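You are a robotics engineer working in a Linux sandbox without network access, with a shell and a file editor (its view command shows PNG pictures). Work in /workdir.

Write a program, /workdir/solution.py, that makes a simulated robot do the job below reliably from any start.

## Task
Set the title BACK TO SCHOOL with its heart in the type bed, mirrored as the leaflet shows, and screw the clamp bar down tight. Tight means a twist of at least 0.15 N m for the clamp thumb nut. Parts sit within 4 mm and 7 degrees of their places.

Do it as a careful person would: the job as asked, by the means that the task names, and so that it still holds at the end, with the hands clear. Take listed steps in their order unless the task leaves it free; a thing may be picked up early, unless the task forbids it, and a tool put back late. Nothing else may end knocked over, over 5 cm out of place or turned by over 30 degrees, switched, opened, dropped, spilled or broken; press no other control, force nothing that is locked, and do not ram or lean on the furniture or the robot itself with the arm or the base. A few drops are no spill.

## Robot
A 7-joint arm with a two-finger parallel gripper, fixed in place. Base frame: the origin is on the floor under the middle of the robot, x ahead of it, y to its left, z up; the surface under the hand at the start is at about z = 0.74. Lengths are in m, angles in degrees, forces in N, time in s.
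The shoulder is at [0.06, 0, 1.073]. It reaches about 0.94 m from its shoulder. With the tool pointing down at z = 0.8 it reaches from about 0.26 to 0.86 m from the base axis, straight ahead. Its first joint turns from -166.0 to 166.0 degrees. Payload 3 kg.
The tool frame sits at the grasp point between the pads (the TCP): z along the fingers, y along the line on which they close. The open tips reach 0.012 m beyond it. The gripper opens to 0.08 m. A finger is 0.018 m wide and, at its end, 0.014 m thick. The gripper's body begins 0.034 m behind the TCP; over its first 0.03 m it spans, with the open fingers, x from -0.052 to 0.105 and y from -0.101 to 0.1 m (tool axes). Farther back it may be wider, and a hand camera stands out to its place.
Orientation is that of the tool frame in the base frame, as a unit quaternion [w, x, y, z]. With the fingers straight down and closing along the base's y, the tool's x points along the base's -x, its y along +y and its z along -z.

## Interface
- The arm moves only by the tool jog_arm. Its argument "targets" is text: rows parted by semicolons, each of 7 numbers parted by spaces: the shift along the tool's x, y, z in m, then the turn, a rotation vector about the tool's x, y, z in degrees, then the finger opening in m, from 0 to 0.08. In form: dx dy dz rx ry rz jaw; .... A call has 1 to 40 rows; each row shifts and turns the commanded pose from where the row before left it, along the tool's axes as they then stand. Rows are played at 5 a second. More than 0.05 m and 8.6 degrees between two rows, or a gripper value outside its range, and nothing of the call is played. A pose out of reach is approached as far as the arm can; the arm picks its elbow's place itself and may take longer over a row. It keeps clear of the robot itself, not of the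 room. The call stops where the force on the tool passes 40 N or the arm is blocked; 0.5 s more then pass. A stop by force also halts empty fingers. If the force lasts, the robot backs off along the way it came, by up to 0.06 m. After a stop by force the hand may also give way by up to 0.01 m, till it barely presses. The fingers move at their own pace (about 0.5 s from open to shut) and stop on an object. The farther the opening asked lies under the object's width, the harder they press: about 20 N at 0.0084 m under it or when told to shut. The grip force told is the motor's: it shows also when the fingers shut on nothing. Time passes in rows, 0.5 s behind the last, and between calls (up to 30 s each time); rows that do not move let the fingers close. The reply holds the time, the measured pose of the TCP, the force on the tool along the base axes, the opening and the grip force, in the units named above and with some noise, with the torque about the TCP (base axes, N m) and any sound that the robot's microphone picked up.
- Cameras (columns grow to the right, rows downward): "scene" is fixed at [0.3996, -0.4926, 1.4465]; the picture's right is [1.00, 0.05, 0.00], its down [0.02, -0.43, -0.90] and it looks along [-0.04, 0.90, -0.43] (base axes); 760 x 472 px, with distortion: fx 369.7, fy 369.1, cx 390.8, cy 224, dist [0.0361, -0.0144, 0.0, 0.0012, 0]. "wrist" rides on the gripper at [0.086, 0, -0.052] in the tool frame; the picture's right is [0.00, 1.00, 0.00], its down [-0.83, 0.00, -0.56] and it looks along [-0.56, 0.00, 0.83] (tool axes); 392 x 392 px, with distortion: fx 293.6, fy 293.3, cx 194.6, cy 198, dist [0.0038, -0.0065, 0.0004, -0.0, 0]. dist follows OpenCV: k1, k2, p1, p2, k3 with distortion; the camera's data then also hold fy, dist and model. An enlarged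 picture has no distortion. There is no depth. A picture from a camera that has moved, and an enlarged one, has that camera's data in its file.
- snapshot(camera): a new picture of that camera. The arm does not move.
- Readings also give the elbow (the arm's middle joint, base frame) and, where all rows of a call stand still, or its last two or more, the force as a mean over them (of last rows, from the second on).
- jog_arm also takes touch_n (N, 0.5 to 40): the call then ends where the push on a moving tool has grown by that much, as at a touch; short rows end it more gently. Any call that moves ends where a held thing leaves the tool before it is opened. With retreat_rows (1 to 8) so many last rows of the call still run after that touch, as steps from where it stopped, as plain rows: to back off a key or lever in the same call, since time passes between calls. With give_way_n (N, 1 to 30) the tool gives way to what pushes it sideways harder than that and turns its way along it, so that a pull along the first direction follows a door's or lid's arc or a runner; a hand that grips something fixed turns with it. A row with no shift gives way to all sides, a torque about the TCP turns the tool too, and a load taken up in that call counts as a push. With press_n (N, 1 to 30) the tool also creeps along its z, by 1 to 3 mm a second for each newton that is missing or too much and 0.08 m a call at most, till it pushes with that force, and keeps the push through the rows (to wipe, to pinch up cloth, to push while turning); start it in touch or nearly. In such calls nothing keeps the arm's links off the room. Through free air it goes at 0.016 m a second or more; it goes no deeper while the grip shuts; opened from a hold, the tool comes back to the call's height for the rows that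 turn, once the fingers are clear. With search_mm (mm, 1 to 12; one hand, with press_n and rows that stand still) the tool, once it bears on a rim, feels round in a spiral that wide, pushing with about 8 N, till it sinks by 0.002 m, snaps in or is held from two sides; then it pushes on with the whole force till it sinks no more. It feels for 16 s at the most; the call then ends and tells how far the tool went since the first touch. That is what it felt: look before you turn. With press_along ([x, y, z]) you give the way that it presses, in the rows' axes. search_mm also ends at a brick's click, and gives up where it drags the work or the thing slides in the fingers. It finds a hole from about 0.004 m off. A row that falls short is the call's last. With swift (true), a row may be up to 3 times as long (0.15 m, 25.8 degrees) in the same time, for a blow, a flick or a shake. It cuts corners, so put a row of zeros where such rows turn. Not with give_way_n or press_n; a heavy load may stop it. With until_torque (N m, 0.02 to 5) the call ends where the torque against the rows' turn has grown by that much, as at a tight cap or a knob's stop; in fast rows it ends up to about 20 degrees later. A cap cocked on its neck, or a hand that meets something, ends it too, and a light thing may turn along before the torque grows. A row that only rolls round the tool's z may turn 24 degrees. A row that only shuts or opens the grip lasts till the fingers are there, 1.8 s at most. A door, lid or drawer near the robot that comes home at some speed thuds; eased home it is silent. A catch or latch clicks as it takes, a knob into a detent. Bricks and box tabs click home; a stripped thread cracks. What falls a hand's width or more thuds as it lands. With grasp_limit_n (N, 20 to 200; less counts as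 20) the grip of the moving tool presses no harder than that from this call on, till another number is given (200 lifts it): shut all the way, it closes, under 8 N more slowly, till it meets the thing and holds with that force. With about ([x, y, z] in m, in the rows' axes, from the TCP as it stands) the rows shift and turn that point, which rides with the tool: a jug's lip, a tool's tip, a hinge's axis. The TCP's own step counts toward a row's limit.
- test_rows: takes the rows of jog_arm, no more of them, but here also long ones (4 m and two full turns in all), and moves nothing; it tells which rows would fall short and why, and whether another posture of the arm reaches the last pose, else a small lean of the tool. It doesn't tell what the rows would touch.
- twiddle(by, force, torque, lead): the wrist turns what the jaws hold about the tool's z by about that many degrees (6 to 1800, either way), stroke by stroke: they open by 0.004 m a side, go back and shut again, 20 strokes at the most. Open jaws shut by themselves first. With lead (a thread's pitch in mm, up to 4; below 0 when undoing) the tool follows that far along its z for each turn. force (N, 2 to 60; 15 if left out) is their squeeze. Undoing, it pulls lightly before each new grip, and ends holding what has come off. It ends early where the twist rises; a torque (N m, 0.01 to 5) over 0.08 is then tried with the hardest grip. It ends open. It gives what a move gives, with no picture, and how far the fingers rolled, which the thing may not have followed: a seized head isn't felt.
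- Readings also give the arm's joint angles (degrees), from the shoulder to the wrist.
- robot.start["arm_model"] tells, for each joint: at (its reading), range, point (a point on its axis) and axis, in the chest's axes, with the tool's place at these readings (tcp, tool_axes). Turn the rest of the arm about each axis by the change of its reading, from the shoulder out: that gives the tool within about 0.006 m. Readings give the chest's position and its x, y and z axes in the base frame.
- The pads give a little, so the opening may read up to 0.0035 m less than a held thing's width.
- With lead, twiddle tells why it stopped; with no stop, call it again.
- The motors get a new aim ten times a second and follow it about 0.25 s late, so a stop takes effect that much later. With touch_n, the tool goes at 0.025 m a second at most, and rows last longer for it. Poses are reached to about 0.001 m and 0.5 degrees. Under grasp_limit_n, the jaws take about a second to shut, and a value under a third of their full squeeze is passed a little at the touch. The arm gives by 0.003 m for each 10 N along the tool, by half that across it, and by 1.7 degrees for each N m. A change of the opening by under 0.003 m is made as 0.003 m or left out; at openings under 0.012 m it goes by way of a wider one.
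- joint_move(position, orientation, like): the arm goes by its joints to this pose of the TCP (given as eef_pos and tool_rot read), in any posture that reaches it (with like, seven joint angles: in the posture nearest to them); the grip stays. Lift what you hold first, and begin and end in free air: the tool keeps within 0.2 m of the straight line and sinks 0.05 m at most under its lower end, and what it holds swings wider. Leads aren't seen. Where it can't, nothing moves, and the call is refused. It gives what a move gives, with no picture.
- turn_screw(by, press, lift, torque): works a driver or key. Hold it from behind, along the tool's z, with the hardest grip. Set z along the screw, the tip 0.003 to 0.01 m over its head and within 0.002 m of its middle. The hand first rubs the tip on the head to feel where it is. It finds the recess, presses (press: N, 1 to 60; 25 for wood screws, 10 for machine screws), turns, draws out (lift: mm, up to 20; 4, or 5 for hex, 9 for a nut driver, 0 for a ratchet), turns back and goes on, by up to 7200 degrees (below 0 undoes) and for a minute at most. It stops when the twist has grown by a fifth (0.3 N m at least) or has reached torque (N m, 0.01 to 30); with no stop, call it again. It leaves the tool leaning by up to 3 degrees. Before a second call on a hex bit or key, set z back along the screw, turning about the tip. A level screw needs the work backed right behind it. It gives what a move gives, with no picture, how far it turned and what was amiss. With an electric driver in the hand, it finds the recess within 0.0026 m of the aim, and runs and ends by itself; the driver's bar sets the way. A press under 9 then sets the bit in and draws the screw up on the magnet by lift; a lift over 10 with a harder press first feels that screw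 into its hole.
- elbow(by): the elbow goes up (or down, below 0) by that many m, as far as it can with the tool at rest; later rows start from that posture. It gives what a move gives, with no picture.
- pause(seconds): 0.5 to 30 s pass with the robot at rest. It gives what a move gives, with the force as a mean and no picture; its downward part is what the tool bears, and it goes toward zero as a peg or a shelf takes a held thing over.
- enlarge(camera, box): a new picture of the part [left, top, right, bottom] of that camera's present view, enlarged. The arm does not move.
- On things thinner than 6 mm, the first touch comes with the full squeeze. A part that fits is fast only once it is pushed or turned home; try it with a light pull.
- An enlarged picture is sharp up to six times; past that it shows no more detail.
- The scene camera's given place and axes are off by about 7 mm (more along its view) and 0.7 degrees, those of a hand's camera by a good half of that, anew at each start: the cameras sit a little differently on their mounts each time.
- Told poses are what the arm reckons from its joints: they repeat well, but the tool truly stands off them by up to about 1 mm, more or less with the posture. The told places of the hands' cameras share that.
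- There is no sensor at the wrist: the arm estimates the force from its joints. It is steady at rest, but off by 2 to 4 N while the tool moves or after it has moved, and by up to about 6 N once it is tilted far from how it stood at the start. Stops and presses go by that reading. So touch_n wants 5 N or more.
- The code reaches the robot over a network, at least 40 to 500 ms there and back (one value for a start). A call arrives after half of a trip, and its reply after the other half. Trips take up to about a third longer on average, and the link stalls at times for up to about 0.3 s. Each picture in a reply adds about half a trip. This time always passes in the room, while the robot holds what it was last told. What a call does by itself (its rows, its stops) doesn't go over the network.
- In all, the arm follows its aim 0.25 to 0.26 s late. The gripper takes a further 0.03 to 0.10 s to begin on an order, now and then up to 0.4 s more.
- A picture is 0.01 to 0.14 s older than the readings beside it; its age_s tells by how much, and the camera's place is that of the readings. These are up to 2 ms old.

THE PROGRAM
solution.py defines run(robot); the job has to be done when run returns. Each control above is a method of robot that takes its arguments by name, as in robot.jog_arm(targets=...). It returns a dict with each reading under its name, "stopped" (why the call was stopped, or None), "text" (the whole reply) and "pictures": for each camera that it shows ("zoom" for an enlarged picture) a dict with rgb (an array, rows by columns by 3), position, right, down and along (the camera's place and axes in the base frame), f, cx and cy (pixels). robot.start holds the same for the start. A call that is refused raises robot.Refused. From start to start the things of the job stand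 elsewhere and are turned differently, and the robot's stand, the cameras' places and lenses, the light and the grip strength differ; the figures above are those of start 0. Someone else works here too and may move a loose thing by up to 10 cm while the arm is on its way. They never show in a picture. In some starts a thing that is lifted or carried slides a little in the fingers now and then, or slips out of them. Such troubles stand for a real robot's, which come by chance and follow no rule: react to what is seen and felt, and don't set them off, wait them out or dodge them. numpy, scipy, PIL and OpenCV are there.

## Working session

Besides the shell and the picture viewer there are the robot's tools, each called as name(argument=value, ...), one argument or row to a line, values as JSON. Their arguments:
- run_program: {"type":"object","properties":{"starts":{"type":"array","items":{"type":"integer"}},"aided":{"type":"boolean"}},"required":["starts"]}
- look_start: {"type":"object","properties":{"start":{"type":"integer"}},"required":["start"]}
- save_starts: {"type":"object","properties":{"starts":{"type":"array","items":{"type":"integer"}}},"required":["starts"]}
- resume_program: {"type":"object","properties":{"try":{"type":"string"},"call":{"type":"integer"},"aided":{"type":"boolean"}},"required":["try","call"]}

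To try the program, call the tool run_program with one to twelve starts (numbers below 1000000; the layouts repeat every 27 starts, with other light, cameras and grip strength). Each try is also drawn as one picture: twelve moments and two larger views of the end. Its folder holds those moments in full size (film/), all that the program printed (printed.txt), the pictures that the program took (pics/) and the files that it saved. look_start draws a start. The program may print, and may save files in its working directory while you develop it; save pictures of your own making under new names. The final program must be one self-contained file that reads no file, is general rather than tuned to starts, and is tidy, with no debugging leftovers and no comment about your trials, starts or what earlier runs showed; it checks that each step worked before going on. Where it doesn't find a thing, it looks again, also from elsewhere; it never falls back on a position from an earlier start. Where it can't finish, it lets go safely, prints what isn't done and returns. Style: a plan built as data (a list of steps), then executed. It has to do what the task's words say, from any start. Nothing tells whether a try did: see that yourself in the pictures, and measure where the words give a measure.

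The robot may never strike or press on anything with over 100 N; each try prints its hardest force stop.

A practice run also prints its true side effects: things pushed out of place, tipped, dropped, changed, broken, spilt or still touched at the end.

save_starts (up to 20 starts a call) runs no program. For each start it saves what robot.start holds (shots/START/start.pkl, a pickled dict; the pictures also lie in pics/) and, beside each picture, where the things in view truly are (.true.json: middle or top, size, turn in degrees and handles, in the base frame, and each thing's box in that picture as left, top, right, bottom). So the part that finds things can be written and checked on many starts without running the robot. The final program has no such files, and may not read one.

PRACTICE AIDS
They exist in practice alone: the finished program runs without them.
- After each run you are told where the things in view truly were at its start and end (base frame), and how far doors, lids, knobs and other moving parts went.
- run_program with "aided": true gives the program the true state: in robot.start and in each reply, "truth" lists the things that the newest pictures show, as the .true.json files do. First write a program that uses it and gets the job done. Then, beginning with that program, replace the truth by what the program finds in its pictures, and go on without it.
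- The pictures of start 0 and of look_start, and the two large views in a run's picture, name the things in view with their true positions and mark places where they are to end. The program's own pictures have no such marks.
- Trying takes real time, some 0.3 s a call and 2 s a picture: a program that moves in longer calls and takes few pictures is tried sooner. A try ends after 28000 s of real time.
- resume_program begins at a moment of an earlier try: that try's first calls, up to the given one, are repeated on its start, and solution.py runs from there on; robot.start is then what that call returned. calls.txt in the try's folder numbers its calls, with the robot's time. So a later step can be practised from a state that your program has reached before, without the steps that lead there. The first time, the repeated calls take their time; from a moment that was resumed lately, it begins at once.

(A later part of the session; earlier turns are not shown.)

```bash
cd /workdir && cat src/50_arm* src/90_plan* dev/x_torque3.py dev/t53.py
```

```text
# --------------------------------------------------------------------------------------
# The arm and its camera
# --------------------------------------------------------------------------------------


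class Setback(Exception):
    """A step did not work out; it may be tried again."""


def pointing_down(yaw, pitch=0.0):
    """A tool rotation whose camera looks toward the heading yaw; pitch raises the camera's side."""
    return turn(Z, yaw) @ np.diag([-1.0, 1.0, -1.0]) @ turn(Y, pitch)


def lean_and_yaw(pose):
    lean = swing(-Z, pose[:3, 2])
    return Rotation.from_matrix(lean).as_rotvec(), heading(-lean.T @ pose[:3, 0])


def bearing(point):
    return heading(point - SHOULDER)


def wrist_roll(pose):
    """About how far the last joint stands from the middle of its range at this pose."""
    return wrap(bearing(pose[:3, 3]) - lean_and_yaw(pose)[1] - ROLL_MIDDLE)


def stretch(pose):
    """The least distance from the shoulder to the wrist at this pose."""
    way = pose[:3, 3] - WRIST_BEHIND * pose[:3, 2] - SHOULDER
    along = way @ pose[:3, 2]
    return np.hypot(along, norm(way - along * pose[:3, 2]) - WRIST_ASIDE)


def viewpoint(target, distance, yaw, slant):
    """The tool pose from which the camera looks at a point, slant degrees off the vertical."""
    rotation = pointing_down(yaw, CAMERA_SLANT - slant)
    return pose_of(target - rotation @ apply(CAMERA_MOUNT, distance * Z), rotation)


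def backed_off(tool, distance):
    return tool @ pose_of(-distance * Z)


def between(a, b, share):
    twist = to_twist(inv(a) @ b)
    return a @ from_twist(share * twist)


class Arm:
    """Moves the tool to poses in the base frame and takes pictures with the hand camera."""

    def __init__(self, robot):
        self.robot = robot
        self.reading = robot.start
        self.jaw = min(JAW_OPEN, self.opening)
        self.correction = np.eye(4)  # the camera's true pose in its told one
        self.cast = 0.0  # how much warmer than usual its pictures are
        self.lens = robot.snapshot(camera="wrist")["pictures"]["wrist"]
        self.bias = View(self.lens).tool[:3, 3] - self.reading["eef_pos"]
        self.aim = self.pose

    @property
    def pose(self):
        w, x, y, z = self.reading["tool_rot"]
        return pose_of(self.reading["eef_pos"] + self.bias, Rotation.from_quat([x, y, z, w]).as_matrix())

    @property
    def opening(self):
        return self.reading["opening"]

    def _text(self, stations):
        rows, last = [], self.aim
        for pose, jaw in stations:
            twist = to_twist(inv(last) @ pose)
            rows.append(" ".join(f"{value:.6f}" for value in (*twist[:3], *np.degrees(twist[3:]), jaw)))
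            last = pose
        return "; ".join(rows)

    def play(self, stations, free=True, **options):
        """Plays (pose, opening) rows; returns why they were stopped, or None."""
        for first in range(0, len(stations), 40):
            part = stations[first:first + 40]
            self.reading = self.robot.jog_arm(targets=self._text(part), **options)
            self.aim, self.jaw = part[-1]
            if self.reading["stopped"] or "press_n" in options:
                self.aim = self.pose
                return self.reading["stopped"]
        if free:
            self.aim = between(self.aim, self.pose, 0.35)
        return None

    def move(self, *goals, jaw=None, step=0.04, rest=1, **options):
        """Goes through the goals in straight lines."""
        jaw = self.jaw if jaw is None else float(np.clip(jaw, 0, JAW_OPEN))
        poses = [self.aim]
        for goal in goals:
            last = poses[-1]
            twist = to_twist(inv(last) @ goal)
            count = int(max(norm(twist[:3]) / step, np.degrees(norm(twist[3:])) / 8.4)) + 1
            poses += [between(last, goal, (k + 1) / count) for k in range(count)]
        return self.play([(pose, jaw) for pose in poses[1:] + [poses[-1]] * rest], **options)

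    def set_jaw(self, opening, **options):
        self.move(jaw=opening, rest=3, free=False, **options)

    def strokes(self, middle, count, opening):
        """Turns what stands between the fingers clockwise, stroke by stroke, about a tool pose."""
        def roll(jaw, *angles):
            return [(middle @ pose_of(rotation=turn(Z, angle)), jaw) for angle in angles]

        end, part = STROKE / 2, STROKE / 6
        stroke = roll(0, -end, -part, part, end, end) + roll(opening, end, part, -part, -end, -end)
        return self.move(stroke[0][0], jaw=opening, free=False) or self.play(stroke * count, free=False)

    def twist(self, torque):
        """Turns what stands between the fingers on a little; tells whether it resisted with this torque."""
        self.reading = self.robot.twiddle(by=40, force=60, torque=torque, lead=THREAD_PITCH)
        self.aim, self.jaw = self.pose, self.opening
        return "torque" in (self.reading["stopped"] or "")

    def route(self, goal, height, start=None):
        """Waypoints up to a height, across, and down to the goal, keeping the last joint in range."""
        if start is None:
            start = self.aim
            joint = self.reading["joint angles"][6] - ROLL_MIDDLE
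            roll_from = joint + wrap(wrist_roll(start) - joint)
        else:
            roll_from = wrist_roll(start)
        roll_to = wrist_roll(goal)
        a, b = (np.r_[pose[:2, 3], max(pose[2, 3], height)] for pose in (start, goal))
        lean_from, lean_to = lean_and_yaw(start)[0], lean_and_yaw(goal)[0]
        count = int(max(norm(b - a) / 0.075, abs(roll_to - roll_from - wrap(bearing(b) - bearing(a))) / 23)) + 1
        waypoints = []
        for share in np.linspace(0, 1, count + 1):
            point = a + share * (b - a)
            outward = (point - SHOULDER) * [1, 1, 0]
            if 0 < share < 1:
                point = point + unit(outward) * max(0.0, NEAREST - norm(outward))
            lean = Rotation.from_rotvec(lean_from + share * (lean_to - lean_from)).as_matrix()
            yaw = bearing(point) - ROLL_MIDDLE - (roll_from + share * (roll_to - roll_from))
            waypoints.append(pose_of(point, lean @ pointing_down(yaw)))
        return waypoints + [goal]

    def reaches(self, waypoints):
        reply = self.robot.test_rows(targets=self._text([(pose, self.jaw) for pose in waypoints]))
        return "would fall short" not in reply

    def settle(self, goal, miss, tries=14):
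        """Steps aside and back until the tool happens to stop where miss(pose) is at most 1."""
        for count in range(tries):
            note("settle", count, md(inv(goal) @ self.pose), miss(self.pose))  # DEV
            if miss(self.pose) <= 1 + 0.06 * count:
                return True
            aside = turn(Z, 137 * count) @ [1.3 * MM, 0, 1.5 * MM]
            self.move(shifted(goal, aside), shifted(goal, aside), goal, rest=3)
        return miss(self.pose) <= 2

    def look(self, points=None, margin=0.0):
        """A picture by the hand camera, enlarged to what holds these points with a margin around them."""
        lens = self.lens
        size = np.array(lens["rgb"].shape[1::-1])
        low, high = np.zeros(2), size
        if points is not None:
            local = apply(inv(self.pose @ CAMERA_MOUNT @ self.correction), np.atleast_2d(points))
            depth = np.maximum(local[:, 2:], 0.02)
            pixels = local[:, :2] / depth * lens["f"] + [lens["cx"], lens["cy"]]
            low = np.clip((pixels - margin * lens["f"] / depth).min(0), 0, size)
            high = np.clip((pixels + margin * lens["f"] / depth).max(0), 0, size)
            half = np.clip((high - low).max(), size.min() / 6, size.min()) / 2
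            middle = np.clip((low + high) / 2, half, size - half)
            low, high = middle - half, middle + half
        reply = self.robot.enlarge(camera="wrist", box=[int(round(v)) for v in (*low, *high)])
        view = View(reply["pictures"]["zoom"], self.correction, self.cast)
        view.screens = [(view.tool, *box) for box in finger_boxes(self.opening)]
        self.bias = view.tool[:3, 3] - self.reading["eef_pos"]
        return view




# --------------------------------------------------------------------------------------
# The plan, and carrying it out
# --------------------------------------------------------------------------------------


@dataclass
class Step:
    title: str
    action: object
    arguments: tuple = ()


PLAN = [
    Step("calibrate the hand camera", Typesetter.calibrate),
    Step("find the cutting mat", Typesetter.locate_mat),
    Step("find the parts", Typesetter.survey),
    Step("measure the type bed", Typesetter.study_bed),
    *(Step(f"set {name} in the {pocket} pocket", Typesetter.set_block, (pocket, index))
      for pocket, names in ROWS.items() for index, name in enumerate(names)),
    Step("proofread the title", Typesetter.proofread),
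    Step("lay the clamp bar on", Typesetter.lay_bar),
    Step("seat the clamp bar", Typesetter.seat_bar),
    *(Step(f"{verb} the {name} nut", action, (side,)) for name, side in STUDS.items()
      for verb, action in (("start", Typesetter.start_nut), ("tighten", Typesetter.tighten_nut))),
    Step("inspect the work", Typesetter.inspect),
]
RECOVER = Step("empty the hand", Typesetter.recover)
STAND_CLEAR = Step("take the hand away", Typesetter.stand_clear)
TRIES = 6


def attempt(job, step):
    try:
        step.action(job, *step.arguments)
        return True
    except (Setback, job.robot.Refused, ValueError, IndexError, cv2.error) as trouble:
        if not isinstance(trouble, Setback): note("TRACE", __import__("traceback").format_exc())  # DEV
        print(f"{step.title}: {trouble}")
        return False


def achieve(job, step):
    for _ in range(TRIES):
        if attempt(job, step):
            return True
        attempt(job, RECOVER)
    return False


def run(robot):
    robot = dev_robot(robot)  # DEV
    job = Typesetter(robot)
    for number, step in enumerate(PLAN):
        if dev_step(job, number, step): continue  # DEV
        if not achieve(job, step):
            print("Not done:", "; ".join(left.title for left in PLAN[number:]))
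            break
    else:
        print("The title is set and clamped.")
    dev_step(job, len(PLAN), None)  # DEV
    attempt(job, STAND_CLEAR)
_u=_unpack
def _unpack(job,s):
    _u(job,s); a=job.arm; side=-1; last={}
    def ang():
        for t in a.reading.get('truth',[]):
            if 'bed' in t['name']: last['bed']=t['yaw']
            if 'nut' in t['name'] and norm(np.array(t['centre'])-a.pose[:3,3])<.08: last['nut']=t['yaw']
        return int(wrap(-45-(last['nut']-last['bed'])))
    bed,grip=job.bench.bed,job.nut_seat(side)@NUT_GRIP
    def find():
        job.travel(backed_off(bed.pose@grip,.055)); job.measure_bed(); h=job.nut_height(side); job.robot.snapshot(camera='wrist')
        m=bed.pose@grip; m[:2,3]=job.set['nut',side].pose[:2,3]; job.reach_in(m,.032); return m
    middle=find(); a.set_jaw(0); F=a.reading['grip_force']; a.set_jaw(.032); print('F',F,'angle',ang())
    at=lambda m,k: m@pose_of(rotation=turn(Z,k))
    roll=lambda m: np.degrees(to_twist(inv(m)@a.pose)[5])
    def sweep(m,jaw,k0,k1,step,**o):
        return a.play([(at(m,k),jaw) for k in np.linspace(k0,k1,int(np.ceil(abs(k1-k0)/step))+1)],free=False,**o)
    def stroke(m,k0=-33,k1=33,step=22,**o):
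        a.move(at(m,k0),jaw=.032,free=False,rest=2); a.set_jaw(0); r=sweep(m,0,k0,k1,step,**o); e=roll(m)-k0; a.set_jaw(.032); return int(e) if r else None
    def top(jaw,depth,k0=-33,k1=33,step=8):
        t=backed_off(middle,.0085); a.move(backed_off(a.aim,.014),free=False); a.move(at(backed_off(t,.004),k0),free=False); a.set_jaw(jaw)
        a.move(at(backed_off(t,-depth),k0),step=.002,free=False,rest=3); f=a.reading['ft_force'][2]
        sweep(backed_off(t,-depth),jaw,k0,k1,step); a.move(backed_off(a.aim,depth+.004),free=False); a.set_jaw(.032); a.move(at(backed_off(t,.004),0),free=False); return f
    def press(jaw,N,k0=-20,k1=20,step=8):
        t=backed_off(middle,.0085); a.move(backed_off(a.aim,.014),free=False); a.move(at(backed_off(t,.004),k0),free=False); a.set_jaw(jaw)
        m=backed_off(t,-.00028*N); a.move(at(m,k0),step=.002,free=False,rest=3); f=a.reading['ft_force'][2]
        r=sweep(m,jaw,k0,k1,step,press_n=N); g=a.reading['ft_force']; a.move(backed_off(a.aim,.012),free=False); a.set_jaw(.032); a.move(at(backed_off(t,.004),0),free=False); return f,g,r and r[:40]
    M={'real':lambda:a.strokes(middle,1,.028),'top14/28':lambda:press(.014,28),'top14/20':lambda:press(.014,20),'deep1.5':lambda:stroke(backed_off(middle,-.0015)),
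       'twiddle':lambda:(a.move(at(middle,-15),jaw=.032,free=False),a.twist(.4))[1],'top14/28fast':lambda:press(.014,28,step=20),'top0/28':lambda:press(0,28),'top16/28':lambda:press(.016,28),'top12/28':lambda:press(.012,28)}
    for name,f in M.items():
        for n in range(7):
            if ang()<0: break
            stroke(middle,12,-12,6) if n<1 else top(.014,.0095,12,-12,6)
        out=[ang()]
        for _ in range(6): r=f(); out.append(ang())
        print(name,'loosened in',n,out,r); a.set_jaw(.032); a.move(backed_off(a.aim,.03)); middle=find()
        if ang()>60: break
    a.move(backed_off(a.aim,.04))
exec(open('dev/lib.py').read())
rows=[]
for d in sorted(sum((glob.glob('runs/%s/notes.txt'%a) for a in sys.argv[1:]),[])):
    run=d.split('/')[1]; S=states(run)
    if 24 not in S or 20 not in S: continue
    R=recs(run); by=None
    for a,b in ((20,22),(22,24)):
        seq=[]; F=0; eng=None
        for k in range(S[a]['call'],S[b]['call']+1):
            n,kw,r=R[k]
            for t in r.get('truth',[]):
                if 'bed' in t['name']: by=t['yaw']
            if 'eef_pos' not in r: continue
            t=[t for t in r.get('truth',[]) if 'nut' in t['name'] and norm(np.subtract(t['centre'],r['eef_pos']))<.03]
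            if 'press_n' in kw: F=r['grip_force']; eng=len(seq)
            if t: seq.append((wrap(t[0]['yaw']-by),n))
        if eng and eng>=2 and len(seq)>eng+5:
            y0=seq[eng-2][0]; tail=[int(wrap(y0-y)) for y,n in seq[eng:]]
            u=[k for k,_ in itertools.groupby(tail)]
            rows.append((F,run,int(run[9:])%27,int(y0),int(wrap(y0-seq[eng-1][0])),u[-5:]))
for r in sorted(rows): print(*r)
```

```bash
cd /workdir && cat src/70_handling* src/00_head* src/10_parts*
```

```text
# --------------------------------------------------------------------------------------
# Picking things up and bringing them to the bed
# --------------------------------------------------------------------------------------


class Handler(Looker):
    """Takes hold of parts in a way that lets them go to their place."""

    def plan_grasp(self, thing, ready_grips):
        for grasp in itertools.islice(self.bench.grasps(thing, ready_grips, self.arm.pose), 12):
            route = self.way_to(backed_off(grasp.tool, APPROACH), grasp.tool)
            if route:
                note("grasp", grasp.ready, md(inv(grasp.part) @ grasp.tool)[:3], grasp.tool[2, :3], grasp.opening, stretch(grasp.tool))  # DEV
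                return grasp, route
        return None, None

    def fetch(self, shape, ready_grips):
        """Takes a part of this shape in one of these grips, standing it somewhere handier first if need be."""
        for _ in range(8):
            if self.held:
                self.set_down([grip for _, grip in ready_grips])
            thing = self.find(shape)
            side_views = [self.side_view(thing, 0.27)] if shape is BAR else []
            grasp, route = self.plan_grasp(thing, ready_grips * thing.legible)
            if grasp:
                self.go(*route, jaw=JAW_LOOKING)
            else:
                self.face(thing.middle, 0.24, bearing(thing.middle), 25)
            if not self.examine(thing, side_views):
                self.look_around()
            elif shape is BAR and self.bench.toppled(thing) and self.roll_over(thing):
                continue
            elif thing.shape is shape or not thing.legible:
                grasp, route = self.plan_grasp(thing, ready_grips * thing.legible)
                if not grasp:
                    self.rake(thing)
                    continue
                off = to_twist(inv(self.arm.pose) @ route[-1])
                if norm(off[:3]) > 0.02 or norm(off[3:]) > np.radians(12):
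                    self.go(*route)
                self.pick(thing, grasp)
                if grasp.ready:
                    return
        raise Setback(f"the {shape.name} could not be brought into the hand")

    def rake(self, thing):
        """Reaches over a thing that cannot be taken where it lies, and draws it toward the robot."""
        for tool, end in itertools.islice(self.bench.rakes(thing, JAW_RAKING), 6):
            route = self.way_to(backed_off(tool, 0.05), tool, end)
            if route:
                note("rake", md(tool)[:3], tool[2, :3], md(inv(tool) @ end), stretch(tool))  # DEV
                self.go(*route)
                self.reach_in(tool, JAW_RAKING)
                self.arm.move(end, step=4 * MM, touch_n=14)
                drawn = (self.arm.pose - tool)[:3, 3] * [1, 1, 0]
                thing.pose = shifted(thing.pose, unit(drawn) * max(0.0, norm(drawn) - 9 * MM))
                self.go(between(self.arm.aim, tool, 0.15))
                return self.open_and_leave(0)
        raise Setback(f"there is no room or reach to take the {thing.shape.name}")

    def roll_over(self, bar):
        """Tips a bar that lies on its side or back on to its next face; tells whether there was room for that."""
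        for path in self.bench.rolls(bar, JAW_ROLLING):
            route = self.way_to(backed_off(path[0], APPROACH), *path)
            if route:
                self.go(*route)
                self.reach_in(path[0], JAW_ROLLING)
                self.go(*path[1:], step=0.012)
                note("roll", md(path[0]), md(inv(path[-1]) @ self.arm.pose), self.arm.reading["ft_force"])  # DEV
                self.open_and_leave(0)
                self.bench.forget(bar)
                return True
        return False

    def reach_in(self, tool, opening, shortfall=2 * MM):
        """Slides the open fingers down around something, stopping at a touch."""
        self.go(backed_off(tool, 0.03), jaw=opening, step=5 * MM, touch_n=10)
        self.arm.move(tool, step=4 * MM, touch_n=8)
        if to_twist(inv(self.arm.pose) @ tool)[2] > shortfall:
            self.go(backed_off(tool, APPROACH))
            raise Setback("the fingers met something on their way in")

    def open_and_leave(self, gap):
        """Opens the fingers by so much on each side and draws them back."""
        self.arm.set_jaw(self.arm.opening + 2 * gap)
        self.go(backed_off(self.arm.aim, 0.02), step=5 * MM, rest=0)
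        self.go(backed_off(self.arm.aim, 0.035))

    def pick(self, thing, grasp):
        thing.snags += (grasp.tool[:3, :3],)
        self.reach_in(grasp.tool, grasp.opening, shortfall=(2 if grasp.ready else 4) * MM)
        self.arm.set_jaw(0)
        note("shut", self.arm.opening, grasp.pinch.width, self.arm.reading["grip_force"], md(inv(grasp.tool) @ self.arm.pose))  # DEV
        excess = (self.arm.opening - grasp.pinch.width) / MM
        if excess < (-4.5 if thing.legible else -10) or (grasp.ready and excess > 2):
            self.arm.set_jaw(grasp.opening)
            self.go(backed_off(grasp.tool, APPROACH))
            raise Setback(f"the fingers did not shut on the {thing.shape.name}")
        thing.snags = ()
        part = inv(self.arm.pose) @ grasp.part
        centre, axis = apply(part, grasp.pinch.centre), part[:3, :3] @ grasp.pinch.axis
        if self.arm.opening < grasp.pinch.width + 0.5 * MM:
            part = pose_of(centre * [1, 0, 1], swing(axis, np.sign(axis[1]) * Y)) @ shifted(part, -centre)
        self.held, self.grip = thing, inv(part)
        self.go(shifted(backed_off(self.arm.aim, 0.01), 0.025 * Z), step=0.01)

    def release(self, gap):
        thing, self.held = self.held, None
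        thing.pose = self.arm.pose @ inv(self.grip)
        self.open_and_leave(gap)
        return thing

    def set_down(self, next_grips=()):
        """Stands the held thing on a free spot, turned so that it can be taken in one of these grips."""
        places = self.bench.resting_places(self.held, self.grip, self.arm.opening + 0.012, self.arm.pose, next_grips)
        for tool in itertools.islice(places, 12):
            route = self.way_to(shifted(tool, 0.015 * Z), tool)
            if route:
                note("set down", md(tool)[:3], tool[2, :3])  # DEV
                self.go(*route)
                self.arm.move(shifted(tool, -4 * MM * Z), step=1.5 * MM, touch_n=6)
                note("down", md(inv(tool) @ self.arm.pose), self.arm.reading["stopped"], self.arm.reading["ft_force"])  # DEV
                thing = self.release(6 * MM)
                if thing.pose[2, 2] > 0.7:
                    upright = swing(thing.pose[:3, 2], Z) @ thing.pose[:3, :3]
                    thing.pose = thing.shape.resting(upright, self.bench.floor(thing.middle))
                return
        raise Setback(f"there is no free spot for the {self.held.shape.name}")

    def recover(self):
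        """Empties the hand after a setback, and looks again at what may have been the trouble."""
        if self.bench is None:
            return
        if self.arm.pose[2, 3] < TABLE + 0.075:
            self.arm.move(backed_off(self.arm.aim, 0.035), step=6 * MM)
        if self.held and self.arm.opening < 6 * MM:
            self.bench.forget(self.held)
            self.held = None
            self.arm.set_jaw(JAW_LOOKING)
            self.look_around()
        elif self.held:
            self.set_down()
            self.study_bed()

    def stand_clear(self):
        """Leaves the hand empty, open and well above the work."""
        if self.held:
            self.arm.move(shifted(self.arm.aim, (TABLE - self.arm.aim[2, 3]) * Z), step=3 * MM, touch_n=7)
            self.release(4 * MM)
        self.go(shifted(self.arm.aim, max(0.0, TABLE + 0.18 - self.arm.aim[2, 3]) * Z))
        self.arm.set_jaw(JAW_OPEN)

    def ready_grips(self, place, offset, choices):
        """Of the grips (cost, yaw) at this offset, those in which the hand reaches a place in the bed."""
        grips = [(cost, pose_of(np.multiply(offset, MM), pointing_down(yaw))) for cost, yaw in choices]
        return [(cost, grip) for cost, grip in grips if abs(wrist_roll(self.bench.bed.pose @ place @ grip)) < 145]

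    def handiest(self, place, grip):
        """A place in the bed or its half turn, whichever leaves the wrist more room."""
        return min(place, place @ HALF_TURN, key=lambda pose: abs(wrist_roll(self.bench.bed.pose @ pose @ grip)))

    def measure_bed(self):
        """Fits the bed anew from where the hand is; tells whether it still stood where it was thought to."""
        bench, bed = self.bench, self.bench.bed
        view = self.look().behind(bench.boxes([bed, self.held], 1.5 * MM))
        pose, support = fit_edges([view], BED, bed.pose, (3, 3, 2, 0.05, 0.05, 1), (1.5, 0.9, 0.5, 0.3, 0.2))
        note("bed", md(inv(bed.pose) @ pose), support)  # DEV
        if support > 0.5:
            bench.move_bed(pose)
            return True
        self.study_bed()
        return False

    def study_bed(self):
        """Finds the bed again from higher up, and measures how it lies from its long side."""
        bench = self.bench
        if bench.bed is None:
            self.survey()
        if bench.bed is None:
            raise Setback("the type bed is nowhere to be seen")
        self.find_bed([self.side_view(bench.bed, 0.38)])
        view = self.side_view(bench.bed, 0.24).behind(bench.boxes([bench.bed, self.held], 1.5 * MM))
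        ways = (np.eye(4), HALF_TURN)[:1 if any(thing.placed for thing in bench.things) else 2]
        rough = [fit_steel([view], BED, bench.bed.pose @ way, ROUGH_FIT[1:]).pose for way in ways]
        pose, support = best_fit([view], BED, rough, (3, 3, 1.5, 0.7, 0.7, 1), FINE_FIT)
        note("study", md(inv(bench.bed.pose) @ pose), md(inv(bench.laid_flat(BED, pose)) @ pose), support)  # DEV
        if support < 0.55:
            self.survey()
            raise Setback("the type bed is not where it was")
        flat = angle_between(bench.laid_flat(BED, pose)[:3, 2], Z) < 0.1
        bench.move_bed(levelled(pose, 0.9 * flat))

    def measure_grip(self):
        """Sees how the held part really sits between the fingers."""
        shape = self.held.shape
        part = self.arm.pose @ inv(self.grip)
        view = self.arm.look(None if shape is BAR else apply(part, shape.middle), 0.026)
        slips = [(x, 0, 0) for x in (0, 3, -3, 7, -7)] + [(0, 4, 0), (0, 0, 8), (0, 0, -8)]
        guesses = [view.tool @ pose_of([x * MM, 0, z * MM], turn(Y, pitch)) @ inv(self.grip) for x, z, pitch in slips]
        spreads = (1.5, 0.9, 0.5, 0.3, 0.2, 0.12)
        pose, support = best_fit([view], shape, guesses, (4, 1, 4, 1, 6, 1), spreads)
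        if shape is BAR:  # seen from above it tells little of its height, so a slip has to show clearly
            unslipped = fit_edges([view], BAR, guesses[0], (4, 1, 0.01, 0.01, 0.001, 1), spreads)
            if unslipped[1] > support - 0.03:
                pose, support = unslipped
        note("in hand", md(self.grip @ inv(view.tool) @ pose), support, self.arm.opening)  # DEV
        if support < 0.53:
            raise Setback(f"the {shape.name} has shifted in the fingers")
        self.grip = inv(pose) @ view.tool

    def tool_for(self, place, rise=0.0):
        """The tool pose that puts the held part so many mm over a place in the bed."""
        return self.bench.bed.pose @ shifted(place, rise * MM * Z) @ self.grip

    def held_in_bed(self, tool=None):
        return inv(self.bench.bed.pose) @ (self.arm.pose if tool is None else tool) @ inv(self.grip)

    def bring(self, place, rise):
        """Carries the held part to over its place, and measures both from there."""
        for _ in range(3):
            self.travel(self.tool_for(place, rise))
            if self.measure_bed():
                return self.measure_grip()
        raise Setback("the bed cannot be made out from above it")

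    def line_up(self, place, rise, points, tolerance):
        """Stops so many mm over a place, these points of the part (mm) being within a tolerance (x, y) of theirs."""
        def miss(tool):
            off = apply(inv(place) @ self.held_in_bed(tool), np.multiply(points, MM)) / MM - points
            return np.abs(off[:, :2] / tolerance).max()

        self.go(self.tool_for(place, rise), step=5 * MM, touch_n=8)
        if not self.arm.settle(self.tool_for(place, rise), miss):
            raise Setback("the arm does not come to rest in line")

    def lower(self, place, rise):
        """Lowers the held part to so many mm over its place, or to a touch; returns how high it then is."""
        self.arm.move(self.tool_for(place, rise), step=1.2 * MM, touch_n=6, free=False)
        note("lower", rise, md(inv(place) @ self.held_in_bed()), self.arm.reading["ft_force"])  # DEV
        if self.arm.opening < 6 * MM:
            raise Setback(f"the {self.held.shape.name} has slipped out")
        return (inv(place) @ self.held_in_bed())[2, 3] / MM


"""Sets BACK (heart) TO / SCHOOL, mirrored, in the type bed, lays the clamp bar on and screws it down.

The hand camera finds every part by fitting its known shape to the picture. Each part is measured again
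just before it is taken, in the fingers over the bed, and after it has been let go. PLAN, at the end of
the file, lists the steps.
"""

import copy
import itertools
from dataclasses import dataclass

import cv2
import numpy as np
from numpy.linalg import inv, norm
from scipy.ndimage import gaussian_filter1d, maximum_filter1d
from scipy.optimize import linprog
from scipy.spatial.transform import Rotation

MM = 0.001
X, Y, Z = np.eye(3)

# --------------------------------------------------------------------------------------
# The robot (lengths in m, angles in degrees)
# --------------------------------------------------------------------------------------

CAMERA_MOUNT = np.array([[0, -0.826797, -0.5625, 0.08635],  # the hand camera's told pose in the tool frame
                         [1, 0, 0, 0],
                         [0, -0.5625, 0.826797, -0.0519],
                         [0, 0, 0, 1]])
CAMERA_SLANT = 34.2  # between its line of sight and the fingers
SHOULDER = np.array([0.06, 0.0, 1.073])
WRIST_BEHIND, WRIST_ASIDE = 0.207, 0.088  # where the wrist joint lies from the grasp point
ROLL_MIDDLE = -45.0  # the middle of the last joint's range
NEAREST = 0.33  # how near the shoulder's upright axis the tool may travel
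LONGEST_STRETCH = 0.716  # from the shoulder to the wrist
PITCH_RANGE = (-25, 45)  # how far the tool may lean about the line on which the fingers close
JAW_OPEN, JAW_LOOKING, JAW_ROLLING, JAW_RAKING = 0.08, 0.07, 0.034, 0.012
APPROACH = 0.06  # how far the hand comes in along its fingers
STROKE = 66.0  # how far a nut is turned in one grip
TABLE = 0.74
# --------------------------------------------------------------------------------------
# The kit and the hand (lengths in mm; a part's frame lies in the middle of its underside)
# --------------------------------------------------------------------------------------

# The raised, mirrored letters as seen from above: outlines and holes, in tenths of a mm.
GLYPHS = {
    "A": "-26,100 -76,-62 -90,-62 -90,-100 -18,-100 -18,-62 -36,-62 -28,-36 28,-36 36,-62 18,-62 18,-100 "
         "90,-100 90,-62 76,-62 26,100 | 0,56 17,1 -17,1",
    "B": "70,100 -20,100 -38,95 -50,86 -61,72 -68,51 -68,31 -64,15 -54,1 -63,-12 -68,-24 -70,-39 -68,-56 "
         "-61,-75 -51,-87 -38,-96 -20,-100 70,-100 70,-62 52,-62 52,62 70,62 | 14,-18 14,-62 -16,-62 -24,-58 "
         "-29,-50 -30,-36 -25,-24 -15,-18 | 14,62 14,20 -13,20 -23,25 -28,34 -28,46 -23,56 -13,62",
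    "C": "0,100 -24,98 -34,92 -48,81 -72,80 -72,37 -39,37 -22,55 -9,59 0,59 10,55 27,39 33,26 37,3 34,-22 "
         "26,-41 11,-55 -2,-59 -17,-57 -30,-47 -41,-30 -75,-43 -66,-65 -51,-83 -29,-96 -9,-100 8,-99 23,-95 "
         "38,-85 50,-74 68,-42 75,-8 74,15 64,52 42,81 17,97",
    "H": "-87,100 -87,62 -71,62 -71,-62 -87,-62 -87,-100 -19,-100 -19,-62 -35,-62 -35,-14 35,-14 35,-62 "
         "19,-62 19,-100 88,-100 88,-62 71,-62 71,62 88,62 88,100 19,100 19,62 35,62 35,22 -35,22 -35,62 "
         "-19,62 -19,100",
    "K": "-85,100 -85,62 -73,62 -17,4 -71,-62 -85,-62 -85,-100 -26,-100 -26,-62 29,3 29,-62 11,-62 11,-100 "
         "85,-100 85,-62 67,-62 67,62 85,62 85,100 11,100 11,62 29,62 29,8 -26,62 -26,100",
    "L": "68,100 -5,100 -5,62 13,62 13,-62 -30,-62 -30,-25 -67,-25 -67,-100 68,-100 68,-62 50,-62 50,62 68,62",
    "O": "0,100 25,95 48,81 67,59 78,31 83,0 78,-31 67,-59 48,-81 25,-95 0,-100 -25,-95 -48,-81 -67,-59 "
         "-78,-31 -82,0 -78,31 -67,59 -48,81 -25,95 | 0,60 17,55 31,42 40,23 43,0 40,-23 31,-42 17,-55 0,-60 "
         "-17,-55 -31,-42 -40,-23 -43,0 -40,23 -31,42 -17,55",
    "S": "-8,100 -25,96 -43,83 -53,68 -65,68 -65,29 -25,29 -23,41 -19,50 -12,56 -2,60 11,58 20,47 20,39 10,29 "
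         "-37,11 -51,0 -58,-11 -62,-22 -63,-45 -60,-62 -55,-73 -43,-86 -23,-97 -4,-100 23,-95 42,-82 53,-67 "
         "65,-67 65,-28 25,-28 22,-44 13,-57 4,-61 -7,-60 -17,-55 -21,-48 -22,-38 -17,-30 -9,-25 28,-11 46,1 "
         "53,10 59,24 61,53 53,76 39,90 16,99",
    "T": "80,100 -80,100 -80,38 -42,38 -42,62 -20,62 -20,-62 -38,-62 -38,-100 38,-100 38,-62 20,-62 20,62 "
         "42,62 42,38 80,38",
    "heart": "0,51 -9,66 -20,74 -33,79 -49,80 -62,78 -78,69 -91,53 -95,37 -93,23 -86,9 -76,-3 -22,-49 -11,-61 "
             "0,-80 11,-61 22,-49 76,-3 86,9 93,23 95,37 91,53 78,69 62,78 49,80 33,79 20,74 9,66",
    "E": "73,100 -72,100 -72,31 -33,31 -33,62 12,62 12,20 -23,20 -23,-19 12,-19 12,-62 -33,-62 -33,-29 "
         "-72,-29 -72,-100 73,-100 73,-62 54,-62 54,62 73,62",
    "N": "93,100 35,100 -36,-26 -36,62 -23,62 -23,100 -92,100 -92,62 -77,62 -77,-100 -35,-100 36,26 36,-62 "
         "23,-62 23,-100 93,-100 93,-62 77,-62 77,62 93,62",
}
SIDE_BEARING = 1.25
FOOT_HALF, FOOT_TOP, BODY_HALF, BODY_TOP, GLYPH_TOP = 15.0, 5.0, 12.0, 21.0, 23.0

BED_HALF, BED_TOP, POCKET_FLOOR, POCKET_HALF = (125.0, 46.0), 16.5, 11.5, 15.5
POCKETS = {"long": (21.0, 68.0), "short": (-21.0, 55.0)}  # y of the middle line, half the length
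ROW_SLACK = 3.0
STUD_X, STUD_RADIUS, STUD_TIP, STUD_TOP = 106.0, 3.0, 2.0, 30.0
BAR_HALF, TAB_TOP, BACK_HALF, BAR_TOP, HOLE_RADIUS = (120.0, 8.0), 4.0, 86.0, 13.0, 3.5
BEVEL, BACK_BEVEL = 0.15, 0.38
MAT_HALF, MAT_TOP = (380.0, 160.0), 6.0
THREAD_PITCH, THREAD_LENGTH = 1.0, 6.0
NUT_RADIUS, NUT_FACE, NUT_BORE, NUT_COLLAR, NUT_TOP = 11.0, 10.09, 3.3, 3.0, 11.0

FINGERTIP = 12.0
# Edges of a fingertip that the hand camera sees; y counts outward from the pad.
FINGER_LINES = [((8.53, 9.40, 9.80), (8.41, 9.43, -3.85)), ((7.98, 13.95, 10.28), (8.53, 9.40, 9.80)),
                ((8.53, 9.40, 9.80), (8.66, 0.81, 9.31)), ((8.57, 8.03, -5.77), (-9.28, 7.96, -5.87)),
                ((-8.56, 7.59, -5.79), (-8.71, -0.01, -5.51)), ((8.42, 14.31, 8.39), (8.44, 14.39, -5.79)),
                ((-9.28, 7.96, -5.87), (-10.18, 14.02, -16.40))]
FINGER_BOXES = [((-9, 0, -6), (9, 14.4, FINGERTIP)), ((-11.5, 7.5, -19), (11.5, 22, -6)),
                ((-11.5, 12, -34), (11.5, 28, -19))]
HAND_BOXES = [((-20, -101, -100), (20, 101, -34)), ((-32, -101, -100), (32, 101, -39)),
              ((-52, -17, -92), (-20, 17, -43)), ((20, -15, -100), (107, 15, -58)),
              ((76, -15, -58), (100, 15, -44)), ((-60, -60, -260), (60, 60, -100))]

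# Around the mat, in its frame (m): where parts may lie, and what the hand keeps out of (origin, lean, box).
WORK_AREA = ((-0.56, -0.44), (0.56, 0.18))
KEEP_OUT = {"leaflet": ((0, 0.18, 0), -27, (-0.27, 0, 0), (0.25, 0.1, 0.33)),
            "tray": ((0.473, 0, 0), 0, (0, -0.158, 0), (0.3, 0.158, 0.083)),
            "back wall": ((0, 0.36, 0), 0, (-1, 0, 0), (1, 0.1, 1)),
            "side wall": ((-0.66, 0, 0), 0, (-0.1, -1, 0), (0, 1, 1))}
```

```bash
cd /workdir && cat dev/hook.py; ls runs | tail -40; python3 dev/t53.py '035*'
```

```text
# ---- development hooks
import pickle, time, os
np.set_printoptions(precision=2, suppress=True, linewidth=200)
_D = {"n": 0, "log": open("notes.txt", "w"), "rec": open("rec.pkl", "wb"), "t0": time.time(), "clock": 0}
def md(T): return to_twist(T) * [1e3, 1e3, 1e3, 57.296, 57.296, 57.296]
def _f(a):
    if isinstance(a, Thing): return "%s@%s yaw %.1f tilt %.1f m %.2f%s" % (a.shape.name, (a.middle * 1000).round(1), heading(a.pose[:3, 0]), angle_between(a.pose[:3, 2], Z), a.match, "" if a.legible else " unread")
    if isinstance(a, (float, np.floating)): return "%.4g" % a
    return str(a)
def note(*a): print("#%d" % _D["n"], *map(_f, a), file=_D["log"], flush=True)
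_print = print
def print(*a, **k):
    _print(*a, **k)
    if not k: note("PRINT", *a)
class _R:
    def __init__(s, r): s._r = r; s.start = r.start; s.Refused = r.Refused
    def __getattr__(s, k):
        def call(**kw):
            _D["n"] += 1
            r = getattr(s._r, k)(**kw)
            _D["clock"] = r.get("clock", _D["clock"])
            pickle.dump((_D["n"], k, kw, {a: b for a, b in r.items() if a not in ("pictures",)}), _D["rec"]); _D["rec"].flush()
            if r.get("stopped") and k != "test_rows": note("stopped:", str(r["stopped"])[:150])
            if "would fall short" in r: note("short:", str(r["would fall short"])[:110])
            return r
        return call
def dev_robot(r):
    global RESUME
    RESUME = min(RESUMES, key=lambda s: norm(pickle.loads(s[1])["aim"][:3, 3] - r.start["eef_pos"]), default=None)
    return _R(r)
def _pack(job):
    names = {id(s): k for k, s in dict(BLOCKS, bed=BED, bar=BAR, nut=NUT, chip=REST, lump=LUMP).items()}
    b = job.bench
    return dict(corr=job.arm.correction, cast=job.arm.cast, bias=job.arm.bias, aim=job.arm.aim, mat=b and b.mat, things=b and [(names[id(t.shape)], t.pose, t.match, t.legible, t.placed) for t in b.things],
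                set={k: b.things.index(t) for k, t in job.set.items() if t in b.things}, call=_D["n"])
def _unpack(job, s):
    shapes = dict(BLOCKS, bed=BED, bar=BAR, nut=NUT, chip=REST, lump=LUMP)
    job.arm.correction, job.arm.cast, job.arm.bias, job.arm.aim = s["corr"], s["cast"], s["bias"], s["aim"]
    job.bench = Bench(s["mat"]); job.bench.things = [Thing(shapes[t[0]], *t[1:]) for t in s["things"]]
    job.set = {k: job.bench.things[i] for k, i in s["set"].items()}; _D["n"] = s["call"] + 1
_S = {}
def dev_step(job, number, step):
    if RESUME:
        if number < RESUME[0]: return True
        if number == RESUME[0]: _unpack(job, pickle.loads(RESUME[1]))
    if number in SKIP: return True
    _S[number] = _pack(job); pickle.dump(_S, open("states.pkl", "wb"))
    note("=====", number, step and step.title, "robot %ds real %ds" % (_D["clock"], time.time() - _D["t0"]))
026_start186
027_start189
027_start190
027_start191
027_start194
027_start195
027_start196
027_start197
027_start198
027_start205
027_start206
027_start209
027_start212
028_start195
029_start195
030_start195
031_start195
032_start195
033_start195
034_start217
034_start219
034_start221
034_start223
034_start226
034_start228
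034_start231
034_start233
034_start237
034_start238
034_start241
034_start242
035_start223
035_start226
035_start231
035_start258
036_start258
037_start177
038_start258
039_start258
040_start258
19.6 035_start258 15 -45 -3 [12, 13, 14, 13, 14]
23.0 035_start223 7 58 -3 [-59, -156, 109, 8, 10]
24.6 035_start231 15 -45 -3 [115, 2, 11, 12, 13]
```

```bash
cd /workdir && awk '/===== 21/,0' runs/035_start258/notes.txt | grep -v settle | grep -v " bed " | cut -c1-200 | head -90; sed -n 1,60p src/60_looking.py
```

```text
#473 ===== 21 tighten the right nut robot 823s real 675s
#477 nut [-0.22 -0.1   6.47 -0.01  0.15 -0.  ] 0.9119
#486 nut [-0.92 -0.07  4.26  0.03  0.08  0.  ] 0.9149
#493 nut [-0.9  -0.07  1.95 -0.07  0.04 -0.  ] 0.9177
#500 nut [-0.89 -0.07  0.63 -0.04  0.05  0.  ] 0.9166
#501 stopped: the twist at the wrist rose to the torque asked for
#506 nut [-0.71 -0.02  0.64 -0.04  0.06 -0.  ] 0.917
#507 stopped: the twist at the wrist rose to the torque asked for
#513 ===== 22 start the left nut robot 1006s real 875s
#514 grasp True [ 0.   0.  14.5] [-0.  0. -1.] 0.034 0.6835
#517 examine nut@[428.6 668.2 751. ] yaw -30.0 tilt 0.2 m 0.91 [  0.29  -0.91  -0.55  -0.19  -0.03 -60.16]
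#518 grasp True [-0.   0.  14.5] [-0.  0. -1.] 0.034 0.6829
#521 shut 0.0211 0.022 19.9 [-0.03 -0.25  0.48  0.04  0.32  0.09]
#526 in hand [ 0.05 -0.01 -0.39  0.18  0.74 -0.01] 0.8119 0.0211
#527 stud [-0.44 -0.04  0.   -0.    0.    0.  ]
#530 stopped: stopped in row 5: the force on the tool changed by as much as was asked; the commanded pose now lies on the row's line, as far along as the tool got
#530 lower 5 [ 0.2  -0.11  9.13  0.35 -0.08  0.12] [0.2, -0.6, 1.1]
#536 stopped: stopped in row 4: the force on the tool changed by as much as was asked; the commanded pose now lies on the row's line, as far along as the tool got
#536 lower 5 [-0.07  0.34  9.91  0.16 -0.25 -0.03] [-1.1, 0.0, 1.8]
#538 stopped: stopped in row 8: the force on the tool changed by as much as was asked; the commanded pose now lies on the row's line, as far along as the tool got
#538 lower 5 [ 0.13 -0.02  6.76 -0.07  0.09 -0.03] [0.2, -1.2, 2.3]
#544 nut [-0.61  0.11  6.86  0.69  0.03 -0.  ] 0.8958
#544 ===== 23 tighten the left nut robot 1059s real 927s
#548 nut [-1.01 -0.05  6.66  0.04  0.08 -0.  ] 0.912
#557 nut [-0.79 -0.23  4.46 -0.1   0.12 -0.  ] 0.9112
#564 nut [-0.73 -0.16  2.28 -0.08 -0.01 -0.  ] 0.9123
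#571 nut [-0.71 -0.3   0.82 -0.25 -0.01 -0.  ] 0.9109
#577 nut [-0.67 -0.21  0.88 -0.16 -0.04 -0.  ] 0.9071
#584 nut [-0.63 -0.23  0.84 -0.23 -0.08 -0.  ] 0.9107
#591 nut [-0.64 -0.22  0.86 -0.2  -0.09 -0.  ] 0.9098
#598 nut [-0.63 -0.22  0.75 -0.2  -0.14 -0.  ] 0.9105
#605 nut [-0.57 -0.22  0.82 -0.27 -0.23 -0.  ] 0.8996
#612 nut [-0.67 -0.27  0.85 -0.18 -0.09 -0.  ] 0.9079
#619 nut [-0.73 -0.26  0.8  -0.26 -0.03 -0.  ] 0.9094
#626 nut [-0.71 -0.16  0.78 -0.15 -0.13 -0.  ] 0.9093
#627 stopped: the twist at the wrist rose to the torque asked for
#633 PRINT tighten the left nut: the nut does not come tight
#637 nut [-0.79 -0.16  0.68 -0.46  0.05 -0.  ] 0.9102
#640 stopped: the twist at the wrist rose to the torque asked for
#645 nut [-0.6  -0.27  0.85 -0.19 -0.05 -0.  ] 0.9063
#646 stopped: the twist at the wrist rose to the torque asked for
#652 ===== 24 inspect the work robot 1526s real 1439s
#655 steel [np.float64(0.67), np.float64(0.59), np.float64(0.53), np.float64(0.69)] bed@[499.1 413.7 757.6] yaw 44.8 tilt 1.4 m 0.69
#658 study [-0.98 -0.3   0.05 -0.34 -0.42  0.03] [-0.14 -0.   -3.12 -0.25  0.85  0.  ] 0.6861
#659 placed B [-0.8   0.47  0.05  0.67  0.36  0.24] 0.8628
#659 placed A [-1.08  0.43  0.04  0.6   0.88  0.37] 0.8753
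#659 placed C [-0.34  0.18 -0.06 -0.1  -0.78 -0.45] 0.8693
#660 placed K [-1.1   0.65  0.19  1.24  0.72  0.18] 0.8622
#660 placed heart [-0.78  0.43  0.23  1.36 -0.2  -0.05] 0.8706
#660 placed T [-1.11 -0.23  0.02  0.34  1.31  0.67] 0.8729
#660 placed O [-2.31 -0.62  0.04  0.65 -0.05  0.3 ] 0.8665
#661 placed S [-0.21  0.45  0.17  1.13 -0.53  0.24] 0.8479
#661 placed C [-0.31 -0.03 -0.08 -0.41 -0.23 -1.5 ] 0.8635
#661 placed H [-0.64  0.46  0.1   0.75  0.52  0.15] 0.8786
#662 placed O [-0.91  0.22  0.09  0.52  1.23  0.05] 0.85
#662 placed O [-0.62  0.26  0.15  1.03  0.44 -0.02] 0.8629
#662 placed L [-2.14 -0.25  0.19  1.09  0.74  1.02] 0.8466
#663 nut [-0.14 -0.48  1.24 -0.04  0.36 -0.  ] 0.9031
#664 nut [ 0.12 -0.69  1.42 -0.57 -0.    0.  ] 0.9094
#664 PRINT The title is set and clamped.
#664 ===== 25 None robot 1536s real 1451s
#668 nut [ 0.16 -0.1   0.45  0.3   0.57 -0.  ] 0.9117
#681 PRINT recheck 1 0.45 [] (0.15, False, 40.0, []) (0.2, False, 40.0, []) (0.25, False, 40.0, []) 19.9
#685 nut [-0.9  -0.2   0.8   0.09  0.43  0.  ] 0.9066
#690 stopped: the twist at the wrist rose to the torque asked for
#698 PRINT recheck -1 0.8 [([0.423, 0.339, 0.767], -14.0)] (0.15, True, 2.0, [-15.0]) (0.2, False, 40.0, [-15.0]) (0.25, False, 40.0, [-15.0]) 20.3
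# --------------------------------------------------------------------------------------
# Looking for things
# --------------------------------------------------------------------------------------


class Looker:
    """Takes the hand camera around the bench and keeps track of what it finds."""

    def __init__(self, robot):
        self.robot, self.arm = robot, Arm(robot)
        self.bench = None
        self.held, self.grip = None, None  # what the fingers hold, and the tool's pose in its frame
        self.surveys = 0

    def way_to(self, goal, *beyond):
        """The lowest route to a pose that is clear and within reach, with the poses beyond it; or None."""
        others = self.bench.fixtures() + self.bench.boxes([self.held])

        def clear(tool):
            load = self.held.shape.at(tool @ inv(self.grip)) if self.held else []
            fingers = [(tool, *box) for box in finger_boxes(self.arm.opening)]
            return box_gaps(fingers + HAND.at(tool) + load, others).min() > 0.012

        for height in TABLE + np.array([0.08, 0.13, 0.2, 0.3]):
            route = self.arm.route(goal, height)
            if all(clear(between(a, b, share)) for a, b in zip(route, route[1:-1]) for share in (0.25, 0.5, 0.75, 1)):
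                return route if self.arm.reaches(route + list(beyond)) else None
        return None

    def go(self, *goals, **options):
        stopped = self.arm.move(*goals, **{"step": 0.025 if self.held else 0.04, "rest": 2, **options})
        if stopped:
            raise Setback(f"the arm was stopped ({stopped})")

    def travel(self, *choices):
        """Goes to the first of these poses that there is a way to."""
        for goal in filter(within_reach, choices):
            route = self.way_to(goal)
            if route:
                return self.go(*route)
        raise Setback("the hand finds no clear way")

    def face(self, target, distance, yaw, slant):
        self.travel(*(viewpoint(target, distance, yaw + swivel, slant + more)
                      for swivel in (0, wrap(bearing(target) - yaw)) for more in (0, 8, 16, 24)))

    def calibrate(self):
        """Finds how the hand camera sits on its mount from where it sees the fingertips."""
        self.arm.set_jaw(0.05)
        opening = self.arm.opening
        views = [self.arm.look(apply(self.arm.pose, [0, side * (opening / 2 + 0.008), -0.002]), 0.023)
                 for side in (-1, 1)]
        for view in views:
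            view.pose, view.screens = CAMERA_MOUNT, []
        guesses = [pose_of(np.multiply(shift, MM)) for shift in itertools.product(range(-9, 10, 4), repeat=3)]
        pose, support = best_fit(views, Fingers(opening), guesses, (4, 4, 4, 0.4, 0.4, 0.4),
                                 (2, 1.2, 0.7, 0.4, 0.2, 0.1))
        note("calib", md(pose), support)  # DEV
        if support < 0.65:
            self.go(shifted(self.arm.aim, [0.03, 0, 0.03]))
```

```bash
cd /workdir && cat runs/040_start258/printed.txt | cut -c1-250; cat runs/039_start258/printed.txt | cut -c1-250
```

```text
F 20.0 angle 13
real loosened in 2 [-8, 7, 7, 8, 8, 8, 8] None
top14/28 loosened in 2 [-3, 11, 16, 17, 18, 18, 18] (25.9, [0.9, -1.7, 1.6], 'stopped in row 5: the force on the tool ')
top14/20 loosened in 6 [-2, 14, 14, 14, 14, 14, 14] (23.7, [-0.9, -1.4, 19.4], None)
deep1.5 loosened in 3 [-17, 8, 9, 12, 13, 13, 13] None
twiddle loosened in 4 [-7, 6, 6, 6, 6, 6, 7] False
top14/28fast loosened in 1 [-11, 12, 11, 12, 15, 15, 16] (20.5, [0.7, 0.1, 2.5], 'stopped in row 3: the force on the tool ')
top0/28 loosened in 3 [-4, 16, 17, 20, 20, 20, 20] (25.7, [-2.5, -7.3, 28.9], None)
top16/28 loosened in 6 [-5, -3, 4, 14, 15, 15, 15] (25.7, [-0.5, -2.0, 3.0], 'stopped in row 5: the force on the tool ')
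top12/28 loosened in 3 [-4, 17, 17, 17, 18, 17, 17] (23.6, [-2.2, 0.9, 25.9], None)
The title is set and clamped.
F 20.0 angle 14
base loosened in 4 [-35, 7, 7, 7, 7, 7, 7, 8] None
slow loosened in 1 [-15, 5, 5, 6, 6, 7, 7, 7] None
deep1.5 loosened in 5 [132, 131, 132, 132, 132, 131, 131, 131] None
top14/8 loosened in 5 [131, 131, 131, 131, 131, 131, 131, 131] 26.3
top14/11 loosened in 5 [131, 131, 131, 131, 131, 131, 131, 131] 36.5
top10/11 loosened in 5 [130, 130, 130, 130, 130, 130, 130, 130] 35.4
top16/11 loosened in 5 [130, 130, 130, 131, 131, 131, 131, 131] 33.9
twiddle loosened in 5 [130, 129, 130, 130, 130, 130, 130, 130] False
short loosened in 5 [130, 130, 130, 130, 130, 130, 130, 130] None
The title is set and clamped.
```

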